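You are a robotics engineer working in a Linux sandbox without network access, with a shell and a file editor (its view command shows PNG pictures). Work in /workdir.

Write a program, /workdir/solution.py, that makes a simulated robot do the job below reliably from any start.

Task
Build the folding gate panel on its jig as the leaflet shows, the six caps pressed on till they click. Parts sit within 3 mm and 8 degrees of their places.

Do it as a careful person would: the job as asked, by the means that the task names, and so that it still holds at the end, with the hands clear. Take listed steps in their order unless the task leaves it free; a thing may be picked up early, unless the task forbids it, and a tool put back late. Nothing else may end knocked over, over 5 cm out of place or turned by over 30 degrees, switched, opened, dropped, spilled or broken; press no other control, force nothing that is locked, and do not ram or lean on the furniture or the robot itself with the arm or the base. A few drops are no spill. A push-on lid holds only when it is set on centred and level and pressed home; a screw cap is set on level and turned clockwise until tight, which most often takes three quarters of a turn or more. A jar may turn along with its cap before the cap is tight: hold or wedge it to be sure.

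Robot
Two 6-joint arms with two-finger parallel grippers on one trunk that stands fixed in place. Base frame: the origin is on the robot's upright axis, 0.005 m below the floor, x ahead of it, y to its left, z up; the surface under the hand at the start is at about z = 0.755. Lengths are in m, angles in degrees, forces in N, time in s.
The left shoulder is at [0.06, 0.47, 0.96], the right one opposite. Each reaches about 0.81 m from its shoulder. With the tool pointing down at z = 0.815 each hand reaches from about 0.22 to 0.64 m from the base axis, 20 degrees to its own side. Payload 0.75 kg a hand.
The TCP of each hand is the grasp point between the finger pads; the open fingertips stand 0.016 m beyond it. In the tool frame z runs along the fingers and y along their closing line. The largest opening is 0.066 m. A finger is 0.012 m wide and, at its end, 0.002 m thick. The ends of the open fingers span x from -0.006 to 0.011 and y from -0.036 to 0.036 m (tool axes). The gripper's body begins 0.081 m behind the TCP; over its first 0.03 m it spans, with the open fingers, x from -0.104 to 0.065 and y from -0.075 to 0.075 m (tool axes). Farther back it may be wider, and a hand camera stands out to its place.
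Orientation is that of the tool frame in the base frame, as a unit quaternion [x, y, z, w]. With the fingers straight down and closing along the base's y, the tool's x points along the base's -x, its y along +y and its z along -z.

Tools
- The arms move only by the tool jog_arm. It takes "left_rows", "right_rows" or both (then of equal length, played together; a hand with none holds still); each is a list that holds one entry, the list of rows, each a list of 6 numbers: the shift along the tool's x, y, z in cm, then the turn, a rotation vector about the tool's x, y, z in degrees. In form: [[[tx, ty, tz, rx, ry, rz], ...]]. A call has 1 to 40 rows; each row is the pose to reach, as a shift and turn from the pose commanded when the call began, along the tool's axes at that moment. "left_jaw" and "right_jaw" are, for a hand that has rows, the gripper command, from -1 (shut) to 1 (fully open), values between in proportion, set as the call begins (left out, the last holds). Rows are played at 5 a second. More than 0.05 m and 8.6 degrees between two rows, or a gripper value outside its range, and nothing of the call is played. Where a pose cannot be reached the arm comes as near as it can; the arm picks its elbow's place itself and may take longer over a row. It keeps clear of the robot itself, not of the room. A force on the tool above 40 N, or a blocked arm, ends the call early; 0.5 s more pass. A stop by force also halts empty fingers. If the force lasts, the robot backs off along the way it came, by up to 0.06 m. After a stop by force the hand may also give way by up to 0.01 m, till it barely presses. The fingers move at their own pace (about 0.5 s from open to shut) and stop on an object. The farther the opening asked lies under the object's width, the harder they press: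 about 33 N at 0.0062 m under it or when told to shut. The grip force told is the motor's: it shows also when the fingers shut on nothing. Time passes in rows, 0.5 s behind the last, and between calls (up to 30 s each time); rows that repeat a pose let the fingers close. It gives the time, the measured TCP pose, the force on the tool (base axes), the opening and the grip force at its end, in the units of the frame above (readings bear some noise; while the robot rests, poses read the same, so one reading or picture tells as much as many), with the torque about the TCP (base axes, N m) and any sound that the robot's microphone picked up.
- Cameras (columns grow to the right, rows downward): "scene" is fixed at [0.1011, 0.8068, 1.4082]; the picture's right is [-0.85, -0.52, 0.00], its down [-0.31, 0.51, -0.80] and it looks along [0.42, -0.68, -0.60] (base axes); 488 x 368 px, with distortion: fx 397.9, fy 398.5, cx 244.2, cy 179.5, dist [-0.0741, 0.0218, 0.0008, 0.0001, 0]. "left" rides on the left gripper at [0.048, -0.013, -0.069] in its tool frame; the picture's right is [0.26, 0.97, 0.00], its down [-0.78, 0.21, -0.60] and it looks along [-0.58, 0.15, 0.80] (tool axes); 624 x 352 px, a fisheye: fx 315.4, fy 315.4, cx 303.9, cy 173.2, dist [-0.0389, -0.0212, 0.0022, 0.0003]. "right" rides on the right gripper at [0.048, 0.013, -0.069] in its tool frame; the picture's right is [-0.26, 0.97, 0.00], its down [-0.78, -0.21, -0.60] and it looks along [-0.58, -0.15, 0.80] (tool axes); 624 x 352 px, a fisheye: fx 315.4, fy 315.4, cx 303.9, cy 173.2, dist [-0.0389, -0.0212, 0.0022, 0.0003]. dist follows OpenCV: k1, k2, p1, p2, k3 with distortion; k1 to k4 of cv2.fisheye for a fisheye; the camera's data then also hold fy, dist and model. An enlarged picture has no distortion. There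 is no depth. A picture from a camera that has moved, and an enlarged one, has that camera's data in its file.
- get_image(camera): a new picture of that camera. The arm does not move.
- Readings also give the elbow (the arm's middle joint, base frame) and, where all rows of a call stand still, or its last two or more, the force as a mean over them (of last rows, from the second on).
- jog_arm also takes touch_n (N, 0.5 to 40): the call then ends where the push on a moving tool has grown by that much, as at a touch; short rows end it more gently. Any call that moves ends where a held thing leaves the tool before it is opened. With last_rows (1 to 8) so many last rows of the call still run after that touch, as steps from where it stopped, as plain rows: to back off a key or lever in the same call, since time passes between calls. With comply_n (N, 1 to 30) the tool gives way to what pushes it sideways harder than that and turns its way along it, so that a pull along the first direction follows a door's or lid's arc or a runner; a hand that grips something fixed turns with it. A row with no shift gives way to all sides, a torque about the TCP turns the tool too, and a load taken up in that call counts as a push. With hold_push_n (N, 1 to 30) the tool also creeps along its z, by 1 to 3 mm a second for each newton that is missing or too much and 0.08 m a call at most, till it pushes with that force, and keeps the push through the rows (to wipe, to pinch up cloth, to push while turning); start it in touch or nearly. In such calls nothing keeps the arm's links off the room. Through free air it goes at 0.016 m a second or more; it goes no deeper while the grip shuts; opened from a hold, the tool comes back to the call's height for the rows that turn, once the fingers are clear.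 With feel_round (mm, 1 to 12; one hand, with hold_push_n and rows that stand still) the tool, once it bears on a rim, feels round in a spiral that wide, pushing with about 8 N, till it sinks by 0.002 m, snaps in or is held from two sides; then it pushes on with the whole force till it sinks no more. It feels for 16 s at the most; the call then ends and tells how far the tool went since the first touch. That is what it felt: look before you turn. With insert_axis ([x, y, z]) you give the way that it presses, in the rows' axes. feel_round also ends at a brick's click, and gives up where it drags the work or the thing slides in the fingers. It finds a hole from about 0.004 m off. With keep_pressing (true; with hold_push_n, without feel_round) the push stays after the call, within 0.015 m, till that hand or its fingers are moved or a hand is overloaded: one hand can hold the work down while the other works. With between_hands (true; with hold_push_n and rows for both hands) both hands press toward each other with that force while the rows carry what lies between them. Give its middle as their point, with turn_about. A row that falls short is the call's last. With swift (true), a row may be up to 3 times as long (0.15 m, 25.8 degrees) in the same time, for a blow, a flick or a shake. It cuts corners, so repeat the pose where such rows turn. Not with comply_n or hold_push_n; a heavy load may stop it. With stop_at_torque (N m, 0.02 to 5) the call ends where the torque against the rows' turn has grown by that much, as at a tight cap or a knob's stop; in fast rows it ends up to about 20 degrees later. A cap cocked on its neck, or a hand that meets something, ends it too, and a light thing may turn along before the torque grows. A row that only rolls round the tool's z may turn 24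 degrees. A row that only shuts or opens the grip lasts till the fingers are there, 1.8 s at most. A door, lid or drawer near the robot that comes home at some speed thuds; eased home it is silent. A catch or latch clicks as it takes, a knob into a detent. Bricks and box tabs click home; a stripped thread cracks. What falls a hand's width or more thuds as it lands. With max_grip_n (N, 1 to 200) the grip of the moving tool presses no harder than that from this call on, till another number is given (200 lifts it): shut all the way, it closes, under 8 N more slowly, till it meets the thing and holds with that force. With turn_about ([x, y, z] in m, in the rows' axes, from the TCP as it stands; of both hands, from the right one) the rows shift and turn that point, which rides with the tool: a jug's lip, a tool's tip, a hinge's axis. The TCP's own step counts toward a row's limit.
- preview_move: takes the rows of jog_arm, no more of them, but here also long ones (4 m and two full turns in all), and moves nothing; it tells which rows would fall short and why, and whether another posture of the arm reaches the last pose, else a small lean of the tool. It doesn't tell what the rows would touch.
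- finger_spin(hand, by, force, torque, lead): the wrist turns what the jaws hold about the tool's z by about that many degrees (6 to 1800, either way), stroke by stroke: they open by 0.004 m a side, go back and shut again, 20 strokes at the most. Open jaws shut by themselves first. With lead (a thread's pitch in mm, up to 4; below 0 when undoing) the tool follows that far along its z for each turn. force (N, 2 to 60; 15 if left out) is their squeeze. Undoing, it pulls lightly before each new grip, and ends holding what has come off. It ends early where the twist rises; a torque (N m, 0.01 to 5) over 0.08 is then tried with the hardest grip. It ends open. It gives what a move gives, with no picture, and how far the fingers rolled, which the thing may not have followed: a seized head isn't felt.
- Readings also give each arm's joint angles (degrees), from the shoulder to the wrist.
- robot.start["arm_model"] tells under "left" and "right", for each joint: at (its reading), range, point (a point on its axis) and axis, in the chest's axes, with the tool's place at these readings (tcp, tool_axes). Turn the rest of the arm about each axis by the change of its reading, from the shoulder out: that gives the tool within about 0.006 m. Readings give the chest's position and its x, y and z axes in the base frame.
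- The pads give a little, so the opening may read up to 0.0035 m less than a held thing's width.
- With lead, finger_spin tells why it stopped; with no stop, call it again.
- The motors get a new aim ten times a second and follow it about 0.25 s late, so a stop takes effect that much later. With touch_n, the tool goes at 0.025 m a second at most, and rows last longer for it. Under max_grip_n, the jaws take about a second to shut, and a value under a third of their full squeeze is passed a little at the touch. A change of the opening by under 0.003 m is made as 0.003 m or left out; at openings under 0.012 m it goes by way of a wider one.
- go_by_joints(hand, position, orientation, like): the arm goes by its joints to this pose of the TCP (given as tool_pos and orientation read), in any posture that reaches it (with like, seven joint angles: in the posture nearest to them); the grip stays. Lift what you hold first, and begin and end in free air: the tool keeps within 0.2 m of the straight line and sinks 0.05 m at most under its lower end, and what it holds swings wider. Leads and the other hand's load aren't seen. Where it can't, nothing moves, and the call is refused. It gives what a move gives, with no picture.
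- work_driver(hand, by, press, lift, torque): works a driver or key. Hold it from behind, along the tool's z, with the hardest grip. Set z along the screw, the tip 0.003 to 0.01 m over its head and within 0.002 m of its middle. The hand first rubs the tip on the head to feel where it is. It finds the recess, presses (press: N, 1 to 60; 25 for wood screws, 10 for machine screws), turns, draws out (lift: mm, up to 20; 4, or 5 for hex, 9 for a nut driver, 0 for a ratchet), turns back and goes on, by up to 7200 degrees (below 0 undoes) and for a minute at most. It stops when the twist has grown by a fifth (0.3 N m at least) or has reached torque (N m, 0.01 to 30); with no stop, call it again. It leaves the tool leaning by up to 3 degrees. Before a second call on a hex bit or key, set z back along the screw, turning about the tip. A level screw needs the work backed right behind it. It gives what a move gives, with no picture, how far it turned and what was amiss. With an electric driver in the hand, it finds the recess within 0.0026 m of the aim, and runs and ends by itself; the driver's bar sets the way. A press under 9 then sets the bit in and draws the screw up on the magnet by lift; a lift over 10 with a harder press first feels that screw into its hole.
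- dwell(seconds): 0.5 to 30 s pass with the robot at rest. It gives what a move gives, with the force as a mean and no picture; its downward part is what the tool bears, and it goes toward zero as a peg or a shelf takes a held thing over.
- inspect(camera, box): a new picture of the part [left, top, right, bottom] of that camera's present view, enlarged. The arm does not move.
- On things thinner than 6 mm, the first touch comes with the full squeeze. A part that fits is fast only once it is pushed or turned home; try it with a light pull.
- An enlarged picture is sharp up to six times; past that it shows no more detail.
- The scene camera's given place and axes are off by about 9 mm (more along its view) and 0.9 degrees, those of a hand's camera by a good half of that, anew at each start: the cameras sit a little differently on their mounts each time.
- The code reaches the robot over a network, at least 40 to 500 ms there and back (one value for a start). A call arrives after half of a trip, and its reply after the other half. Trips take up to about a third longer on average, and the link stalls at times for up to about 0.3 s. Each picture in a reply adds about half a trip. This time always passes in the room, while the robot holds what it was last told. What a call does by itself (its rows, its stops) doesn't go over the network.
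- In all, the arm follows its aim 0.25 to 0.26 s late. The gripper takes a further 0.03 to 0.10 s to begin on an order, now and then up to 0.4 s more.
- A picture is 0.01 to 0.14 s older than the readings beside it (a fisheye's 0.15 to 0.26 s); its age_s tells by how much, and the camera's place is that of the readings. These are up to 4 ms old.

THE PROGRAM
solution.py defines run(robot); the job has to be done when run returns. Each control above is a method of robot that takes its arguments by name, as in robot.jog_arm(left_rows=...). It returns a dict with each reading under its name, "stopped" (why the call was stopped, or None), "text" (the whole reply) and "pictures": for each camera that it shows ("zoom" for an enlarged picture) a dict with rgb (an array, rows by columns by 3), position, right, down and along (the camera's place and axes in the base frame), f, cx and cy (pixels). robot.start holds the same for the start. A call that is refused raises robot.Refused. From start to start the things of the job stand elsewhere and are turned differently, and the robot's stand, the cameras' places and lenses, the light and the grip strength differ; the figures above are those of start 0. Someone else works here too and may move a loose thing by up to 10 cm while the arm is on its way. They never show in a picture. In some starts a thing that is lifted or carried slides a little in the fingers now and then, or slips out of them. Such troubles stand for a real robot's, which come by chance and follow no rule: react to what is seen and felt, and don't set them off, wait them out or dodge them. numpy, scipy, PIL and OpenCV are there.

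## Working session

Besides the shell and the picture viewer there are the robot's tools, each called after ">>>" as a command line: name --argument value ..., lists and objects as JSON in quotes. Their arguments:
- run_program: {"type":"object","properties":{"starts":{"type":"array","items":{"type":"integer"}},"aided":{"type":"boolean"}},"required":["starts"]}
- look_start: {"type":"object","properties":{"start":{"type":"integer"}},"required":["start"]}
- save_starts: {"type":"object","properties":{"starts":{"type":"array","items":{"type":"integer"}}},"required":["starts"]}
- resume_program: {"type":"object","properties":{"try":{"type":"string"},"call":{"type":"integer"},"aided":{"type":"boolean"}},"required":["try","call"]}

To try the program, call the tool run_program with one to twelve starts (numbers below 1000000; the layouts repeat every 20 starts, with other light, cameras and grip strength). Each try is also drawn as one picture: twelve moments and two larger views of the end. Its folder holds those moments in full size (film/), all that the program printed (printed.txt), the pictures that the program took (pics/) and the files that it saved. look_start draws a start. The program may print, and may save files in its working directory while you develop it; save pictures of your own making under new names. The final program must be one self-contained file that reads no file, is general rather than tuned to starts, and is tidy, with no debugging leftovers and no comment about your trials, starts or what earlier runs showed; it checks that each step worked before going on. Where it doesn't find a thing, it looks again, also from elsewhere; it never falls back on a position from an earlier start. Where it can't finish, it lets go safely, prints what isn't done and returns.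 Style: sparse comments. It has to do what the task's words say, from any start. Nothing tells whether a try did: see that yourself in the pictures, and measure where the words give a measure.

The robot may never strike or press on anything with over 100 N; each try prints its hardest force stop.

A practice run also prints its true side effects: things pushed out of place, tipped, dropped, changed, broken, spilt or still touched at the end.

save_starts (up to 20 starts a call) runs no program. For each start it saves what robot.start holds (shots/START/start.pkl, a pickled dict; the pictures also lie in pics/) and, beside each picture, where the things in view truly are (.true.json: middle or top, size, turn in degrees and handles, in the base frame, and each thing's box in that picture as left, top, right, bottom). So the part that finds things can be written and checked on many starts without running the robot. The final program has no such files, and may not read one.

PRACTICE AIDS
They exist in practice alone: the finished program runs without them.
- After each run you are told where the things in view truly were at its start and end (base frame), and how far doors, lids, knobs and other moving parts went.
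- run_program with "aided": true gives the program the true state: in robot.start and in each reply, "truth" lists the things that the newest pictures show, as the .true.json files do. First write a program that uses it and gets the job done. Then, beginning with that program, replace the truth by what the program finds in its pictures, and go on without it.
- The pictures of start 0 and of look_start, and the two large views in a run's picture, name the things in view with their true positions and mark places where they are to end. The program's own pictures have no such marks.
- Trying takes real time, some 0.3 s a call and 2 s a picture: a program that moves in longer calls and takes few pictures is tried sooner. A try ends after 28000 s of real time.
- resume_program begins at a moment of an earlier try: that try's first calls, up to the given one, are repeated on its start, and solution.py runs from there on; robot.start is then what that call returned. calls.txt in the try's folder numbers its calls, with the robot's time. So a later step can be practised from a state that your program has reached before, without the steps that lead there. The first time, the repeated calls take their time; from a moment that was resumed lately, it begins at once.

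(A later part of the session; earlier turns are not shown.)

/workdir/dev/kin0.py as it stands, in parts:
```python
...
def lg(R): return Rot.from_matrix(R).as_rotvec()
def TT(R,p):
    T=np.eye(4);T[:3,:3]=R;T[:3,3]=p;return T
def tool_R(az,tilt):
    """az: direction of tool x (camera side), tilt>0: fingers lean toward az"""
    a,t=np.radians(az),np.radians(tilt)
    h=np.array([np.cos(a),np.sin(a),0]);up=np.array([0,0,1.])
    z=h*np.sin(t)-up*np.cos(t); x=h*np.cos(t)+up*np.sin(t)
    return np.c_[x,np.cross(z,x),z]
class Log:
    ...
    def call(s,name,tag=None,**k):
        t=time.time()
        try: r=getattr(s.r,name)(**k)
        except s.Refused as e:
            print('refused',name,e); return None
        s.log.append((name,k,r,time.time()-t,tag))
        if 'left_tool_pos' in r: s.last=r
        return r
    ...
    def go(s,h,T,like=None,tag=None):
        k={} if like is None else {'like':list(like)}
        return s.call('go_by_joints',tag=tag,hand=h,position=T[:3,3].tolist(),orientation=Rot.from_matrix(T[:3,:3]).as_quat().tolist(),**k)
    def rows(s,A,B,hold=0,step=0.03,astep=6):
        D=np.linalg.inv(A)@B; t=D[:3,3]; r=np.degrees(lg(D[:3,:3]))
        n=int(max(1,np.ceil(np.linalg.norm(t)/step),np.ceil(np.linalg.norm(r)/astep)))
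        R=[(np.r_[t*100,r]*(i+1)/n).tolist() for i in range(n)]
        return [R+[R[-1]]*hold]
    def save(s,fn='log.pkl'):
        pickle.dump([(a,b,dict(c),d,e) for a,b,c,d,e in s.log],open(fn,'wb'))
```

```bash
cd /workdir/runs/003_start19; ls pics; grep -a "chest axes" printed.txt | cut -c1-900; python3 -c "
from PIL import Image
im=Image.open('pics/003_left.png'); im.resize((1248,704),Image.LANCZOS).save('/tmp/l.png')"; cd /workdir; python3 -c "
import pickle,numpy as np
for s in range(20):
    d=pickle.load(open(f'shots/{s}/start.pkl','rb'))
    p=d['pictures']
    print(s,d['chest position'],d['chest axes'][0],d['arm_model']['left']['point'][1],[(p[c]['f'],p[c]['fy'],p[c]['cx'],p[c]['cy'],p[c]['dist'].tolist(),p[c]['rgb'].shape) for c in ['left']],p['right']['f'],p['scene']['rgb'].shape,p['scene']['f'])
"
```

```text
000_left.json
000_left.png
000_right.json
000_right.png
000_scene.json
000_scene.png
003_left.json
003_left.png
chest axes: [[1.0, 0.0, 0.0], [0.0, 1.0, 0.0], [0.0, 0.0, 1.0]] ['stopped', 'text', 'time_s', 'left_tool_pos', 'left_orientation', 'left_wrist_force', 'left_ft_torque', 'left_gripper_width', 'left_grip_force', 'left_joint angles', 'left_elbow', 'right_tool_pos', 'right_orientation', 'right_wrist_force', 'right_ft_torque', 'right_gripper_width', 'right_grip_force', 'right_joint angles', 'right_elbow', 'chest position', 'chest axes', 'truth', 'pictures'] 2.0990304946899414
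chest axes: [[1.0, 0.0, 0.0], [0.0, 1.0, 0.0], [0.0, 0.0, 1.0]] ['stopped', 'text', 'time_s', 'left_tool_pos', 'left_orientation', 'left_wrist_force', 'left_mean force', 'left_ft_torque', 'left_gripper_width', 'left_grip_force', 'left_joint angles', 'left_elbow', 'right_tool_pos', 'right_orientation', 'right_wrist_force', 'right_mean force', 'right_ft_torque', 'right_gripper_width', 'right_grip_force', 'right_joint angles', 'right_elbow', "left joints allow a turn about the tool's z of", 'chest position', 'chest axes', 'truth', 'pictures'] [] 0.5755324363708496
0 [-0.0002, -0.0001, 0.96] [1.0, -0.0004, 0.0] [0.06, 0.47, 0.0] [(315.4, 315.4, 303.9, 173.2, [-0.0389, -0.0212, 0.0022, 0.0003], (352, 624, 3))] 315.4 (368, 488, 3) 397.9
1 [-0.0001, 0.0, 0.9601] [1.0, 0.0, 0.0] [0.06, 0.47, 0.0] [(315.4, 315.4, 303.9, 173.2, [-0.0389, -0.0212, 0.0022, 0.0003], (352, 624, 3))] 315.4 (368, 488, 3) 358.6
2 [-0.0001, 0.0001, 0.96] [1.0, 0.0, 0.0] [0.06, 0.47, 0.0] [(315.4, 315.4, 303.9, 173.2, [-0.0389, -0.0212, 0.0022, 0.0003], (352, 624, 3))] 315.4 (368, 488, 3) 464.3
3 [-0.0, -0.0001, 0.96] [1.0, 0.0, 0.0] [0.06, 0.47, 0.0] [(315.4, 315.4, 303.9, 173.2, [-0.0389, -0.0212, 0.0022, 0.0003], (352, 624, 3))] 315.4 (368, 488, 3) 356.3
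4 [-0.0001, 0.0001, 0.9601] [1.0, 0.0, 0.0] [0.06, 0.47, 0.0] [(315.4, 315.4, 303.9, 173.2, [-0.0389, -0.0212, 0.0022, 0.0003], (352, 624, 3))] 315.4 (368, 488, 3) 381.6
5 [0.0003, 0.0001, 0.9599] [1.0, 0.0, 0.0] [0.06, 0.47, 0.0] [(315.4, 315.4, 303.9, 173.2, [-0.0389, -0.0212, 0.0022, 0.0003], (352, 624, 3))] 315.4 (368, 488, 3) 453.3
6 [0.0001, 0.0, 0.96] [1.0, 0.0, 0.0] [0.06, 0.47, 0.0] [(315.4, 315.4, 303.9, 173.2, [-0.0389, -0.0212, 0.0022, 0.0003], (352, 624, 3))] 315.4 (368, 488, 3) 436.5
7 [0.0, -0.0, 0.96] [1.0, 0.0, 0.0] [0.06, 0.47, 0.0] [(315.4, 315.4, 303.9, 173.2, [-0.0389, -0.0212, 0.0022, 0.0003], (352, 624, 3))] 315.4 (368, 488, 3) 464.3
8 [0.0001, 0.0, 0.9601] [1.0, 0.0, 0.0] [0.06, 0.47, 0.0] [(315.4, 315.4, 303.9, 173.2, [-0.0389, -0.0212, 0.0022, 0.0003], (352, 624, 3))] 315.4 (368, 488, 3) 464.3
9 [-0.0, -0.0001, 0.96] [1.0, 0.0001, 0.0] [0.06, 0.47, 0.0] [(315.4, 315.4, 303.9, 173.2, [-0.0389, -0.0212, 0.0022, 0.0003], (352, 624, 3))] 315.4 (368, 488, 3) 440.1
10 [-0.0001, -0.0001, 0.9599] [1.0, 0.0005, 0.0] [0.06, 0.47, 0.0] [(315.4, 315.4, 303.9, 173.2, [-0.0389, -0.0212, 0.0022, 0.0003], (352, 624, 3))] 315.4 (368, 488, 3) 411.4
11 [0.0001, -0.0001, 0.96] [1.0, 0.0, 0.0] [0.06, 0.47, 0.0] [(315.4, 315.4, 303.9, 173.2, [-0.0389, -0.0212, 0.0022, 0.0003], (352, 624, 3))] 315.4 (368, 488, 3) 375.7
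12 [-0.0002, 0.0, 0.9598] [1.0, 0.0, 0.0] [0.06, 0.47, 0.0] [(315.4, 315.4, 303.9, 173.2, [-0.0389, -0.0212, 0.0022, 0.0003], (352, 624, 3))] 315.4 (368, 488, 3) 426.7
13 [0.0001, -0.0001, 0.96] [1.0, 0.0, 0.0] [0.06, 0.47, 0.0] [(315.4, 315.4, 303.9, 173.2, [-0.0389, -0.0212, 0.0022, 0.0003], (352, 624, 3))] 315.4 (368, 488, 3) 464.3
14 [-0.0002, 0.0001, 0.9601] [1.0, 0.0001, 0.0] [0.06, 0.47, 0.0] [(315.4, 315.4, 303.9, 173.2, [-0.0389, -0.0212, 0.0022, 0.0003], (352, 624, 3))] 315.4 (368, 488, 3) 464.3
15 [-0.0001, -0.0002, 0.96] [1.0, 0.0, 0.0] [0.06, 0.47, 0.0] [(315.4, 315.4, 303.9, 173.2, [-0.0389, -0.0212, 0.0022, 0.0003], (352, 624, 3))] 315.4 (368, 488, 3) 390.9
16 [0.0002, 0.0001, 0.9601] [1.0, 0.0, 0.0] [0.06, 0.47, 0.0] [(315.4, 315.4, 303.9, 173.2, [-0.0389, -0.0212, 0.0022, 0.0003], (352, 624, 3))] 315.4 (368, 488, 3) 407.1
17 [-0.0001, 0.0002, 0.96] [1.0, -0.0005, 0.0] [0.06, 0.47, 0.0] [(315.4, 315.4, 303.9, 173.2, [-0.0389, -0.0212, 0.0022, 0.0003], (352, 624, 3))] 315.4 (368, 488, 3) 350.6
18 [-0.0001, -0.0, 0.96] [1.0, 0.0, 0.0] [0.06, 0.47, 0.0] [(315.4, 315.4, 303.9, 173.2, [-0.0389, -0.0212, 0.0022, 0.0003], (352, 624, 3))] 315.4 (368, 488, 3) 464.3
19 [-0.0001, -0.0, 0.9601] [1.0, 0.0, 0.0] [0.06, 0.47, 0.0] [(315.4, 315.4, 303.9, 173.2, [-0.0389, -0.0212, 0.0022, 0.0003], (352, 624, 3))] 315.4 (368, 488, 3) 423.6
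```

View /tmp/l.png

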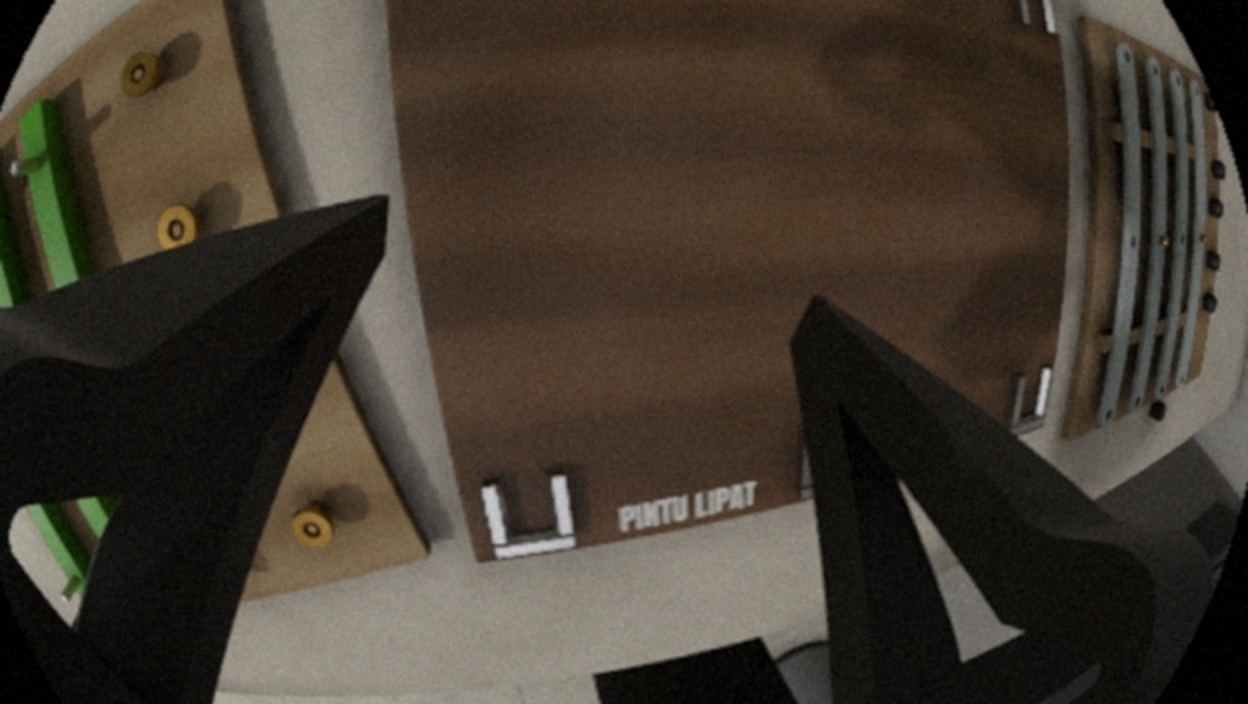

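```bash
cd /workdir; cat >> dev/kin0.py <<'E'
SG={'left':-1,'right':1}
def Rx(a): c,s=np.cos(a),np.sin(a); return np.array([[1,0,0],[0,c,-s],[0,s,c]])
def Ry(a): c,s=np.cos(a),np.sin(a); return np.array([[c,0,s],[0,1,0],[-s,0,c]])
def Rz(a): c,s=np.cos(a),np.sin(a); return np.array([[c,-s,0],[s,c,0],[0,0,1]])
R0=np.array([[0,0,1.],[0,1,0],[-1,0,0]])
TCP=np.array([0,0,0.1997]); UP=np.array([0.05955,0,0.3]); FO=0.3
def SH(h): return np.array([0.06,-0.47*SG[h],0.96])
def q_of(h,j):
    s=SG[h]; return np.radians([s*j[0],j[1],j[3]-90,s*j[4],j[5],s*j[6]])
def j_of(h,q):
    s=SG[h]; q=np.degrees(q); return [s*q[0],q[1],0,q[2]+90,s*q[3],q[4],s*q[5]]
def fk(h,q,tcp=None):
    R=Rz(q[0])@Ry(q[1]); p=SH(h)+R@UP
    R=R@Ry(q[2]); p=p+R[:,0]*FO
    R=R@Rx(q[3])@Ry(q[4])@Rx(q[5])@R0
    return TT(R,p+R@(TCP if tcp is None else tcp))
def ik(h,T,flip=False):
    w=T[:3,3]-T[:3,:3]@TCP-SH(h)
    q0=np.arctan2(w[1],w[0]); r=np.hypot(w[0],w[1]); d=np.linalg.norm(w); a=np.linalg.norm(UP)
    c=(a*a+d*d-FO*FO)/(2*a*d)
    if abs(c)>1: return None
    el=np.arctan2(w[2],r)+np.arccos(c); q1=np.arctan2(UP[2],UP[0])-el
    q2=-np.arctan2(w[2]-a*np.sin(el),r-a*np.cos(el))-q1
    M=(Rz(q0)@Ry(q1+q2)).T@T[:3,:3]@R0.T
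    s=-1 if flip else 1
    return np.array([q0,q1,q2,np.arctan2(s*M[1,0],-s*M[2,0]),s*np.arccos(np.clip(M[0,0],-1,1)),np.arctan2(s*M[0,1],s*M[0,2])])
def pose_of(r,h): return TT(Rot.from_quat(r[h+'_orientation']).as_matrix(),r[h+'_tool_pos'])
def jac(h,q):
    T=fk(h,q);J=np.zeros((6,6))
    for i in range(6):
        d=np.zeros(6);d[i]=1e-5;U=fk(h,q+d);J[:,i]=np.r_[U[:3,3]-T[:3,3],lg(U[:3,:3]@T[:3,:3].T)]/1e-5
    return J
def q_fine(r,h):
    q=q_of(h,r[h+'_joint angles']);P=pose_of(r,h);T=fk(h,q);J=jac(h,q)
    e=np.r_[P[:3,3]-T[:3,3],lg(P[:3,:3]@T[:3,:3].T)]
    w=np.r_[[1/1e-4]*3,[1/7e-4]*3]
    A=np.r_[J*w[:,None],np.eye(6)/5e-4];b=np.r_[e*w,np.zeros(6)]
    return q+np.linalg.lstsq(A,b,rcond=None)[0]
E
cat > /tmp/a.py <<'E'
import sys; sys.path.insert(0,'dev')
from kin0 import *
np.set_printoptions(precision=2,suppress=True,linewidth=200)
for s in range(0,20,3):
    d=pickle.load(open(f'shots/{s}/start.pkl','rb'))
    for h in SG:
        q=q_of(h,d['arm_model'][h]['at']);T=fk(h,q);P=pose_of(d,h)
        D=np.linalg.inv(T)@P; p=d['pictures'][h]
        C=np.linalg.inv(T)@TT(np.c_[p['right'],p['down'],p['along']],p['position'])
        print(s,h,D[:3,3]*1000,np.degrees(lg(D[:3,:3])),np.degrees(ik(h,T)-q).round(3).max(),C[:3,3]*1000,np.degrees(lg(C[:3,:3])))
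E
python3 /tmp/a.py
cat > solution.py <<'E'
import sys; sys.path.insert(0,'/workdir/dev')
from kin0 import *
np.set_printoptions(precision=2,suppress=True,linewidth=200)
def run(robot):
    L=Log(robot)
    h='left'
    A=TT(tool_R(-20,25),[0.48,0.12,0.88])
    r=L.go(h,A)
    c=ik(h,A)
    for rep,js in enumerate([(0,3),(1,4),(2,5)]):
        for d in [0.8,-0.8]+[0.04]*22+[-0.04]*22:
            for j in js: c[j]+=np.radians(d)*[1,1.5,2,1,1,1][j]
            B=fk(h,c)
            L.call('jog_arm',left_rows=L.rows(A,B),tag=c.copy()); A=B
    L.save()
E
```

```text
0 left [-0.   -0.02  0.15] [-0.01 -0.03 -0.02] 0.0 [ 46.82 -13.66 -68.95] [-31.35 -23.99  72.35]
0 right [-0.07  0.01  0.04] [ 0.02 -0.09  0.02] -0.0 [ 47.78  13.42 -68.56] [-25.87 -33.38 100.81]
3 left [ 0.   -0.2  -0.15] [-0.02 -0.13  0.03] 0.0 [ 46.74 -13.71 -69.06] [-31.11 -23.98  72.39]
3 right [-0.12 -0.1  -0.03] [-0.12 -0.06  0.06] -0.0 [ 47.95  13.43 -68.49] [-25.62 -33.4  100.84]
6 left [-0.01  0.06  0.24] [-0.04 -0.03  0.02] -0.0 [ 46.94 -13.47 -68.96] [-31.21 -23.89  72.41]
6 right [0.14 0.17 0.04] [-0.06 -0.12  0.02] 0.0 [ 47.62  13.4  -68.44] [-25.71 -33.29 100.87]
9 left [-0.19  0.11  0.12] [ 0.04 -0.12  0.  ] -0.0 [ 47.03 -13.65 -69.02] [-31.23 -24.04  72.38]
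9 right [-0.1   0.21  0.05] [-0.05 -0.07  0.06] -0.0 [ 47.71  13.48 -68.52] [-25.76 -33.43 100.85]
12 left [-0.11 -0.03 -0.05] [-0.05 -0.06  0.04] 0.0 [ 46.94 -13.53 -69.33] [-31.21 -24.    72.38]
12 right [-0.06 -0.13  0.1 ] [ 0.03 -0.09  0.01] -0.0 [ 47.88  13.33 -68.41] [-25.74 -33.39 100.84]
15 left [ 0.05 -0.21 -0.07] [-0.02 -0.06 -0.04] -0.0 [ 46.82 -13.63 -68.97] [-31.2  -24.04  72.4 ]
15 right [-0.14 -0.04 -0.06] [ 0.02 -0.11  0.09] 0.0 [ 47.6   13.21 -68.4 ] [-25.74 -33.44 100.84]
18 left [ 0.19  0.1  -0.16] [-0.01 -0.08 -0.01] 0.0 [ 46.99 -13.52 -69.13] [-31.16 -24.01  72.42]
18 right [-0.02  0.03  0.14] [-0.01 -0.02 -0.03] 0.0 [ 47.68  13.51 -68.53] [-25.69 -33.46 100.88]
```

>>> run_program --starts '[19]' --aided true

```text
start 19: the program ran to its end; ended at 130 s after 139 calls; force stops 0; side effects: none; picture: runs/004_start19/film.png
truly, at the start (base frame, m): gate jig middle [0.453, 0.021, 0.754], turned -85.0 degrees; gate post middle [0.414, 0.303, 0.77], turned -74.0 degrees; gate post middle [0.401, 0.349, 0.77], turned -74.0 degrees; gate post middle [0.388, 0.396, 0.77], turned -74.0 degrees; riveted slat middle [0.454, -0.229, 0.77], turned -85.0 degrees; plain slat middle [0.451, -0.188, 0.767], turned -85.0 degrees; riveted slat middle [0.461, -0.31, 0.77], turned -85.0 degrees; plain slat middle [0.458, -0.27, 0.767], turned -85.0 degrees; brass spacer middle [0.343, 0.221, 0.766], turned -74.0 degrees; brass spacer middle [0.401, 0.237, 0.766], turned -74.0 degrees; brass spacer middle [0.459, 0.254, 0.766], turned -74.0 degrees; brass spacer middle [0.516, 0.27, 0.766], turned -74.0 degrees; press cap middle [0.518, -0.37, 0.762], turned -85.0 degrees; press cap middle [0.323, -0.323, 0.751], turned 24.0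 degrees; press cap middle [0.445, -0.368, 0.762], turned 5.0 degrees; press cap middle [0.487, -0.364, 0.762], turned 5.0 degrees
truly, at the end (base frame, m): gate jig middle [0.453, 0.021, 0.754], turned -85.0 degrees; gate post middle [0.414, 0.303, 0.77], turned -74.0 degrees; gate post middle [0.401, 0.349, 0.77], turned -74.0 degrees; gate post middle [0.388, 0.396, 0.77], turned -74.0 degrees; riveted slat middle [0.454, -0.229, 0.77], turned -85.0 degrees; plain slat middle [0.451, -0.188, 0.767], turned -85.0 degrees; riveted slat middle [0.461, -0.31, 0.77], turned -85.0 degrees; plain slat middle [0.458, -0.27, 0.767], turned -85.0 degrees; brass spacer middle [0.343, 0.221, 0.766], turned -74.0 degrees; brass spacer middle [0.401, 0.237, 0.766], turned -74.0 degrees; brass spacer middle [0.459, 0.254, 0.766], turned -74.0 degrees; brass spacer middle [0.516, 0.27, 0.766], turned -74.0 degrees; press cap middle [0.518, -0.37, 0.762], turned -85.0 degrees; press cap middle [0.323, -0.323, 0.751], turned 24.0 degrees; press cap middle [0.445, -0.368, 0.762], turned 5.0 degrees; press cap middle [0.487, -0.364, 0.762], turned 5.0 degrees
```

```bash
cd /workdir; python3 -c "import matplotlib" ; cat > dev/plot.py <<'E'
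import numpy as np, cv2
def plots(P,fn,cols=3,W=460,H=300):
    out=np.full((H*((len(P)+cols-1)//cols),W*cols,3),255,np.uint8)
    C=[(200,0,0),(0,0,220),(0,150,0),(150,0,150),(0,140,200),(90,90,90)]
    for i,(title,S) in enumerate(P):
        im=out[H*(i//cols):H*(i//cols+1),W*(i%cols):W*(i%cols+1)]
        X=np.concatenate([s[0] for s in S]);Y=np.concatenate([s[1] for s in S])
        x0,x1,y0,y1=X.min(),X.max()+1e-9,Y.min(),Y.max()+1e-9
        f=lambda x,y:(int(50+(x-x0)/(x1-x0)*(W-60)),int(H-22-(y-y0)/(y1-y0)*(H-44)))
        for t in np.linspace(0,1,5):
            x=x0+t*(x1-x0);y=y0+t*(y1-y0)
            cv2.line(im,f(x,y0),f(x,y1),(225,)*3);cv2.line(im,f(x0,y),f(x1,y),(225,)*3)
            cv2.putText(im,'%.3g'%x,(f(x,y0)[0]-22,H-6),0,.38,(0,0,0));cv2.putText(im,'%.3g'%y,(2,f(x0,y)[1]+4),0,.38,(0,0,0))
        cv2.putText(im,title,(60,14),0,.45,(0,0,0))
        for k,s in enumerate(S):
            p=[f(x,y) for x,y in zip(s[0],s[1])]
            for a in p: cv2.circle(im,a,2,C[k%6],-1)
            if len(s)<3:
                for a,b in zip(p,p[1:]): cv2.line(im,a,b,C[k%6],1,cv2.LINE_AA)
    cv2.imwrite(fn,out)
E
cat > /tmp/a.py <<'E'
import sys; sys.path.insert(0,'dev')
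from kin0 import *; from plot import *
np.set_printoptions(precision=2,suppress=True,linewidth=200)
L=pickle.load(open('runs/004_start19/log.pkl','rb'))[2:]
C=np.degrees([l[4] for l in L]);Q=np.degrees([q_fine(l[2],'left') for l in L])
P=[]
for j in range(6):
    s=slice(46*(j%3),46*(j%3+1)); P.append((f'joint {j}',[(C[s,j]-C[1,j],Q[s,j]-C[1,j])]))
for j in range(6): P.append((f'joint {j} t',[(np.arange(len(C)),Q[:,j]-Q[1,j])]))
plots(P,'/tmp/l.png')
E
python3 /tmp/a.py
```

```text
Traceback (most recent call last):
  File "<string>", line 1, in <module>
    import matplotlib
ModuleNotFoundError: No module named 'matplotlib'
```

View /tmp/l.png

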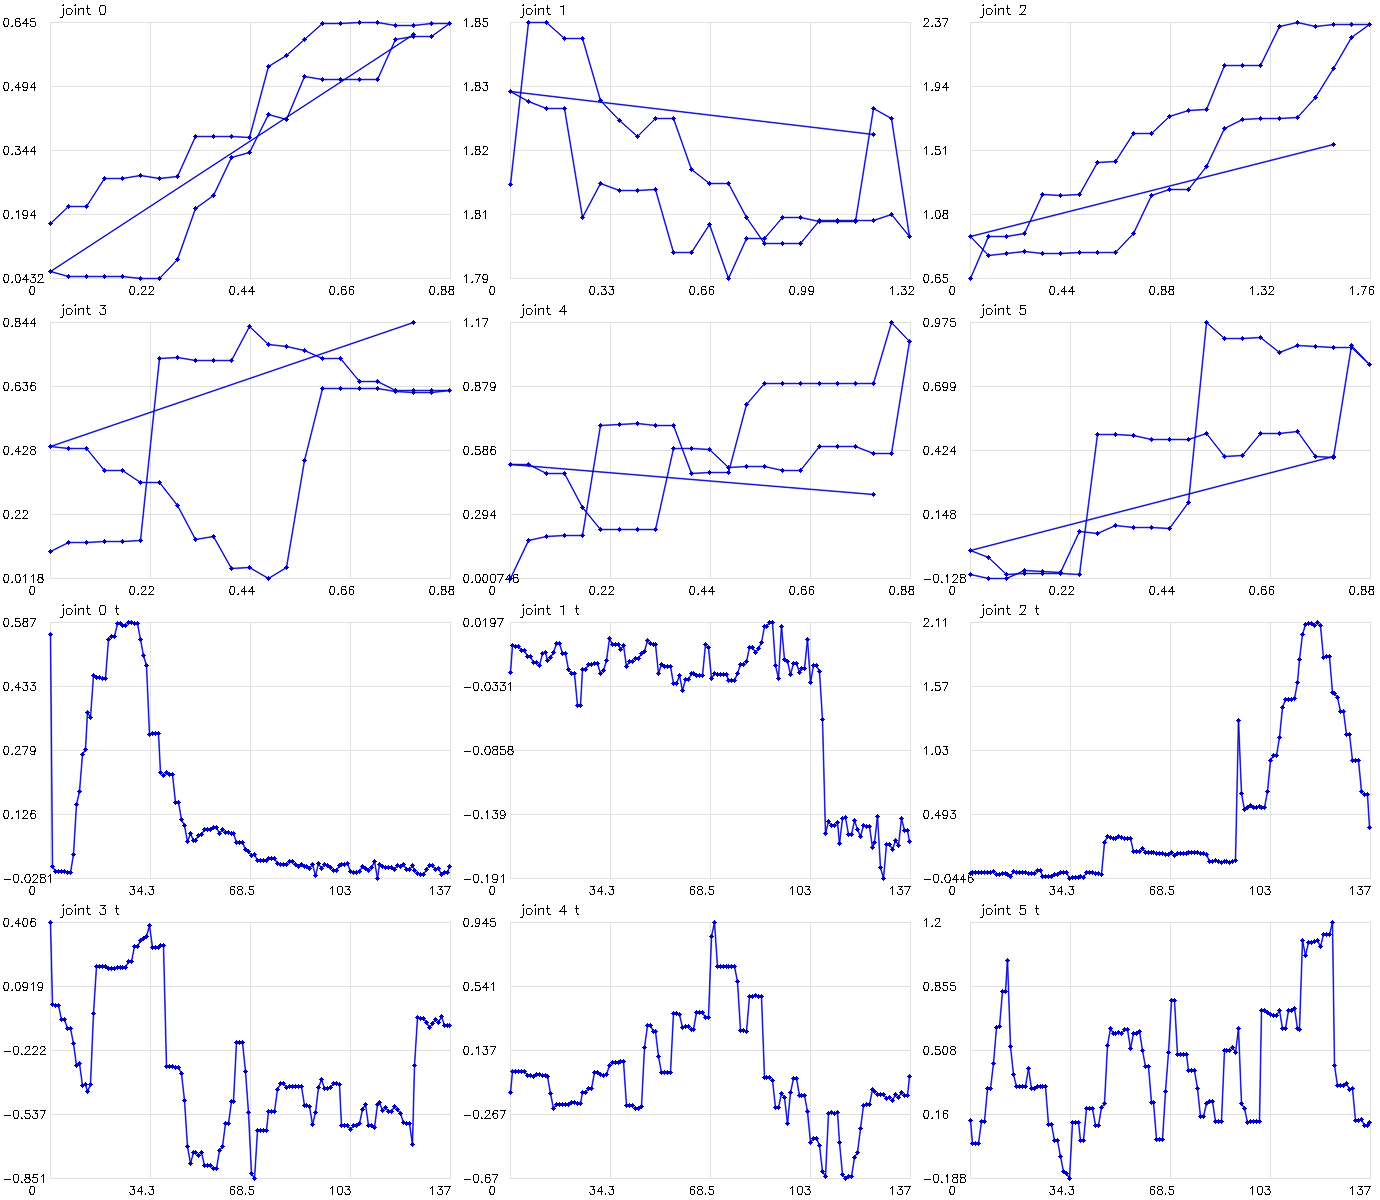

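```bash
cd /workdir; cat > solution.py <<'E'
import sys; sys.path.insert(0,'/workdir/dev')
from kin0 import *
np.set_printoptions(precision=2,suppress=True,linewidth=200)
def run(robot):
    L=Log(robot)
    T=robot.start['truth']
    def th(n): return [t for t in T if t['name']==n]
    def view(h,p,az,tilt,zooms=(),tag=None):
        A=TT(tool_R(az,tilt),p); q=ik(h,A)
        if q is None: print('no ik',p,az,tilt); return
        if L.go(h,A,like=j_of(h,q)) is None: return
        L.call('get_image',camera=h,tag=tag)
        for b in zooms: L.call('inspect',camera=h,box=b,tag=tag)
    J=th('gate jig')[0]; RJ=Rz(np.radians(J['yaw'])); cj=np.array(J['centre']); 
    def jp(x,y,z): return cj+RJ@np.array([x,y,z])
    Z=[[150,85,460,260]]
    for (x,y,z,az,t) in [(0,0,.22,-20,30),(-.05,0,.2,-95,25),(-.05,0,.2,30,25),(-.1,-.1,.2,150,0),(-.12,-.1,.07,5,30),(-.12,-.1,.07,-85,10),(-.12,-.1,.07,140,0),(-.12,.1,.07,0,30),(0,.1,.08,-25,35),(0,-.1,.07,-20,30),(.12,-.1,.07,-45,30),(-.12,0,.15,-20,25)]:
        view('left',jp(x,y,z),az,t,Z if z<.1 else ())
    P=th('gate post')[0]; cp=np.array(P['centre']); RP=Rz(np.radians(P['yaw']))
    view('left',cp+[0,0,.2],16,25)
    view('left',cp+RP@[0,.09,.075],16,30,Z)
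    view('left',cp+RP@[0,.09,.075],106,0,Z)
    S=th('brass spacer')[2]
    view('left',np.array(S['centre'])+[0,0,.065],-10,30,Z)
    view('left',np.array(S['centre'])+[-.02,0,.065],170,0,Z)
    view('left',cp+[0,0,.2],16,25)
    P=th('riveted slat')[0]; cp=np.array(P['centre']); RP=Rz(np.radians(P['yaw']))
    view('right',cp+[0,0,.2],5,25)
    view('right',cp+[0,0.02,.06],5,30,Z)
    view('right',cp+RP@[0,.10,.06],5,30,Z)
    view('right',cp+[0,0.02,.06],95,0,Z)
    S=th('press cap')[2]
    view('right',np.array(S['centre'])+[0,0,.06],0,30,Z)
    view('right',np.array(S['centre'])+[0,0.03,.06],95,-10,Z)
    view('right',cp+[0,0,.2],5,25)
    for (x,y,z,az,t) in [(0,0,.22,20,30),(.05,0,.2,95,25),(.05,0,.2,-30,25),(.12,-.1,.07,5,30),(.12,.1,.07,5,30),(0,-.1,.07,30,30),(0,0,.2,30,30)]:
        view('right',jp(x,y,z),az,t)
    L.save()
E
```

```text
(no output)
```

>>> run_program --starts '[19,10]' --aided true

```text
start 19: the program ran to its end; ended at 92 s after 78 calls; force stops 0; side effects: none; picture: runs/005_start19/film.png
truly, at the start (base frame, m): gate jig middle [0.453, 0.021, 0.754], turned -85.0 degrees; gate post middle [0.414, 0.303, 0.77], turned -74.0 degrees; gate post middle [0.401, 0.349, 0.77], turned -74.0 degrees; gate post middle [0.388, 0.396, 0.77], turned -74.0 degrees; riveted slat middle [0.454, -0.229, 0.77], turned -85.0 degrees; plain slat middle [0.451, -0.188, 0.767], turned -85.0 degrees; riveted slat middle [0.461, -0.31, 0.77], turned -85.0 degrees; plain slat middle [0.458, -0.27, 0.767], turned -85.0 degrees; brass spacer middle [0.343, 0.221, 0.766], turned -74.0 degrees; brass spacer middle [0.401, 0.237, 0.766], turned -74.0 degrees; brass spacer middle [0.459, 0.254, 0.766], turned -74.0 degrees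; brass spacer middle [0.516, 0.27, 0.766], turned -74.0 degrees; press cap middle [0.518, -0.37, 0.762], turned -85.0 degrees; press cap middle [0.323, -0.323, 0.751], turned 24.0 degrees; press cap middle [0.445, -0.368, 0.762], turned 5.0 degrees; press cap middle [0.487, -0.364, 0.762], turned 5.0 degrees
truly, at the end (base frame, m): gate jig middle [0.453, 0.021, 0.754], turned -85.0 degrees; gate post middle [0.414, 0.303, 0.77], turned -74.0 degrees; gate post middle [0.401, 0.349, 0.77], turned -74.0 degrees; gate post middle [0.388, 0.396, 0.77], turned -74.0 degrees; riveted slat middle [0.454, -0.229, 0.77], turned -85.0 degrees; plain slat middle [0.451, -0.188, 0.767], turned -85.0 degrees; riveted slat middle [0.461, -0.31, 0.77], turned -85.0 degrees; plain slat middle [0.458, -0.27, 0.767], turned -85.0 degrees; brass spacer middle [0.343, 0.221, 0.766], turned -74.0 degrees; brass spacer middle [0.401, 0.237, 0.766], turned -74.0 degrees; brass spacer middle [0.459, 0.254, 0.766], turned -74.0 degrees; brass spacer middle [0.516, 0.27, 0.766], turned -74.0 degrees; press cap middle [0.518, -0.37, 0.762], turned -85.0 degrees; press cap middle [0.323, -0.323, 0.751], turned 24.0 degrees; press cap middle [0.445, -0.368, 0.762], turned 5.0 degrees; press cap middle [0.487, -0.364, 0.762], turned 5.0 degrees
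no ik [ 0.46 -0.03  0.95] -30 25

start 10: the program ran to its end; ended at 99 s after 80 calls; force stops 0; side effects: none; picture: runs/005_start10/film.png
truly, at the start (base frame, m): gate jig middle [0.44, 0.024, 0.753], turned -86.0 degrees; gate post middle [0.413, 0.343, 0.769], turned -105.0 degrees; gate post middle [0.426, 0.389, 0.769], turned -105.0 degrees; gate post middle [0.438, 0.435, 0.769], turned -105.0 degrees; riveted slat middle [0.438, -0.225, 0.768], turned -86.0 degrees; plain slat middle [0.435, -0.185, 0.765], turned -86.0 degrees; riveted slat middle [0.444, -0.307, 0.768], turned -86.0 degrees; plain slat middle [0.441, -0.266, 0.765], turned -86.0 degrees; brass spacer middle [0.311, 0.308, 0.764], turned -105.0 degrees; brass spacer middle [0.369, 0.292, 0.764], turned -105.0 degrees; brass spacer middle [0.427, 0.277, 0.764], turned -105.0 degrees; brass spacer middle [0.485, 0.261, 0.764], turned -105.0 degrees; press cap middle [0.305, -0.3, 0.749], turned 97.0 degrees; press cap middle [0.385, -0.368, 0.76], turned 4.0 degrees; press cap middle [0.502, -0.378, 0.76], turned -147.0 degrees; press cap middle [0.435, -0.367, 0.76], turned 32.0 degrees
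truly, at the end (base frame, m): gate jig middle [0.44, 0.024, 0.753], turned -86.0 degrees; gate post middle [0.413, 0.343, 0.769], turned -105.0 degrees; gate post middle [0.426, 0.389, 0.769], turned -105.0 degrees; gate post middle [0.438, 0.435, 0.769], turned -105.0 degrees; riveted slat middle [0.438, -0.225, 0.768], turned -86.0 degrees; plain slat middle [0.435, -0.185, 0.765], turned -86.0 degrees; riveted slat middle [0.444, -0.307, 0.768], turned -86.0 degrees; plain slat middle [0.441, -0.266, 0.765], turned -86.0 degrees; brass spacer middle [0.311, 0.308, 0.764], turned -105.0 degrees; brass spacer middle [0.369, 0.292, 0.764], turned -105.0 degrees; brass spacer middle [0.427, 0.277, 0.764], turned -105.0 degrees; brass spacer middle [0.485, 0.261, 0.764], turned -105.0 degrees; press cap middle [0.305, -0.3, 0.749], turned 97.0 degrees; press cap middle [0.385, -0.368, 0.76], turned 4.0 degrees; press cap middle [0.502, -0.378, 0.76], turned -147.0 degrees; press cap middle [0.435, -0.367, 0.76], turned 32.0 degrees
```

```bash
cd /workdir; ls -l --time-style=full-iso runs/005*/log.pkl runs/005*/solution.py; cat >> dev/plot.py <<'E'
def sheet(ims,fn='/tmp/l.png',cols=3,scale=1.0,labels=None):
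    ims=[cv2.resize(i,None,fx=scale,fy=scale,interpolation=cv2.INTER_AREA if scale<1 else cv2.INTER_CUBIC) for i in ims]
    ims=[np.dstack([i]*3) if i.ndim==2 else i for i in ims]
    H=max(i.shape[0] for i in ims);W=max(i.shape[1] for i in ims)
    out=np.zeros((H*((len(ims)+cols-1)//cols),W*min(cols,len(ims)),3),np.uint8)
    for k,i in enumerate(ims):
        y,x=H*(k//cols),W*(k%cols); out[y:y+i.shape[0],x:x+i.shape[1]]=i[...,::-1]
        if labels is not None: cv2.putText(out,str(labels[k]),(x+3,y+16),0,.55,(0,255,255),1,cv2.LINE_AA)
    cv2.imwrite(fn,out)
E
cat > /tmp/a.py <<'E'
import sys; sys.path.insert(0,'dev')
from kin0 import *; from plot import *
L=pickle.load(open('runs/005_start19/log.pkl','rb'))
Z=[(i,l[2]['pictures']['zoom']) for i,l in enumerate(L) if l[0]=='inspect']
print({k:v for k,v in Z[0][1].items() if k!='rgb'}, L[Z[0][0]][2]['text'])
print({k:v for k,v in L[Z[0][0]-1][2]['pictures']['left'].items() if k!='rgb'})
Z=[Z[k] for k in (0,1,2,3,6,7,8,9,10,11,12,14)]
sheet([z[1]['rgb'] for z in Z],labels=[z[0] for z in Z])
E
python3 /tmp/a.py
```

```text
-rw-r--r-- 1 agent agent 41915186 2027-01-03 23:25:37.879606787 +0000 runs/005_start10/log.pkl
-rw-r--r-- 1 agent agent     2020 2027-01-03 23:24:16.141550473 +0000 runs/005_start10/solution.py
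-rw-r--r-- 1 agent agent 41248926 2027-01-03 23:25:33.771606613 +0000 runs/005_start19/log.pkl
-rw-r--r-- 1 agent agent     2020 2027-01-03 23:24:16.140610803 +0000 runs/005_start19/solution.py
{'position': array([0.3489, 0.1472, 0.9053]), 'right': array([ 0.3191, -0.9399,  0.1218]), 'down': array([-0.9435, -0.3028,  0.1348]), 'along': array([-0.0898, -0.1579, -0.9833]), 'f': 555.1, 'cx': 309.1, 'cy': 313.3, 'age_s': 0.181} 1.76 times; it has an f, cx and cy of its own
{'position': array([0.3489, 0.1472, 0.9053]), 'right': array([ 0.3191, -0.9399,  0.1218]), 'down': array([-0.9434, -0.3028,  0.1348]), 'along': array([-0.0898, -0.1579, -0.9833]), 'f': 315.4, 'cx': 303.9, 'cy': 173.2, 'fy': 315.4, 'dist': array([-0.0389, -0.0212,  0.0022,  0.0003]), 'model': 'fisheye', 'age_s': 0.177}
```

View /tmp/l.png

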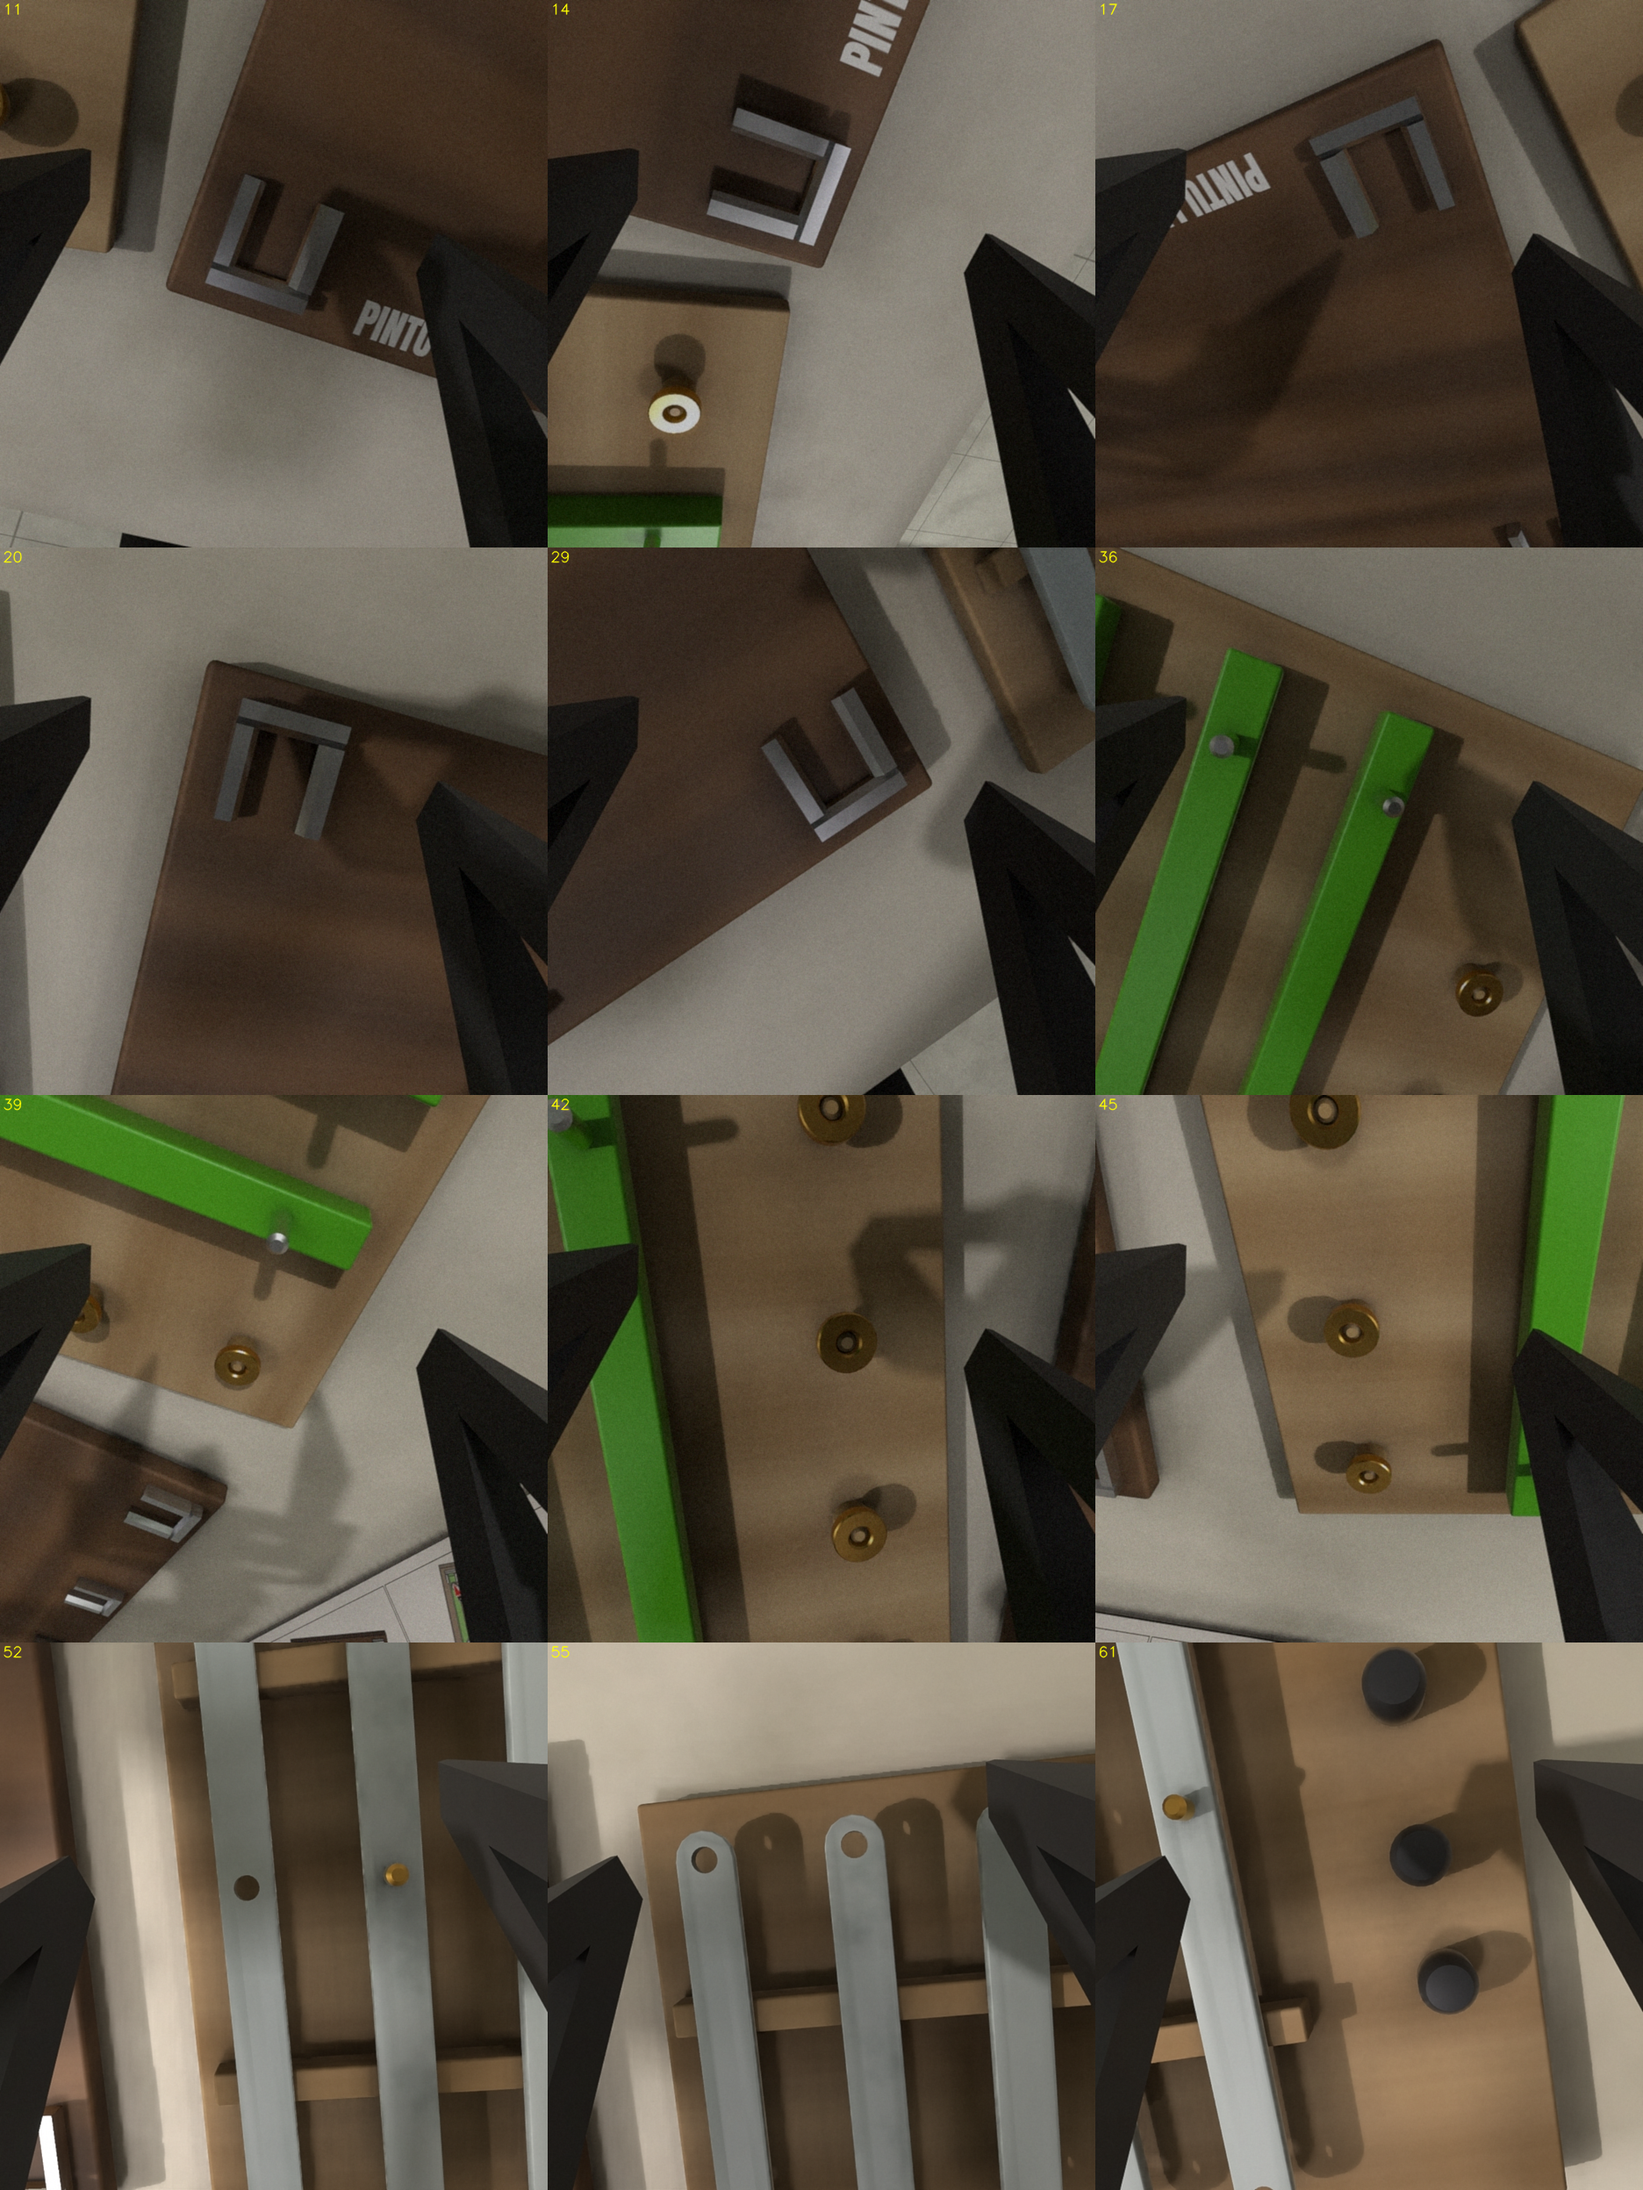

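```bash
cd /workdir; cat > solution.py <<'E'
import sys; sys.path.insert(0,'/workdir/dev')
from kin0 import *
np.set_printoptions(precision=2,suppress=True,linewidth=200)
def run(robot):
    L=Log(robot)
    h='left'
    A=TT(tool_R(5,30),[0.45,0.15,0.86]); L.go(h,A)
    for b in [[0,0,624,352],[60,0,548,352],[128,0,480,346],[140,10,468,336],[128,0,480,100],[128,250,480,352],[0,0,200,352],[280,150,340,200]]:
        r=L.call('inspect',camera=h,box=b)
        if r: p=r['pictures']['zoom'];print(b,r['text'],p['f'],p['cx'],p['cy'],p['along'],p['rgb'].shape,L.log[-1][3])
    for j in [0.5,0,-.2,-.5,-.7,-1]:
        r=L.call('jog_arm',left_rows=[[[0]*6]],left_jaw=j); print(j,r['left_gripper_width'],r['left_grip_force'],r['time_s'])
        L.call('inspect',camera=h,box=[0,0,624,352])
    L.save()
E
```

```text
(no output)
```

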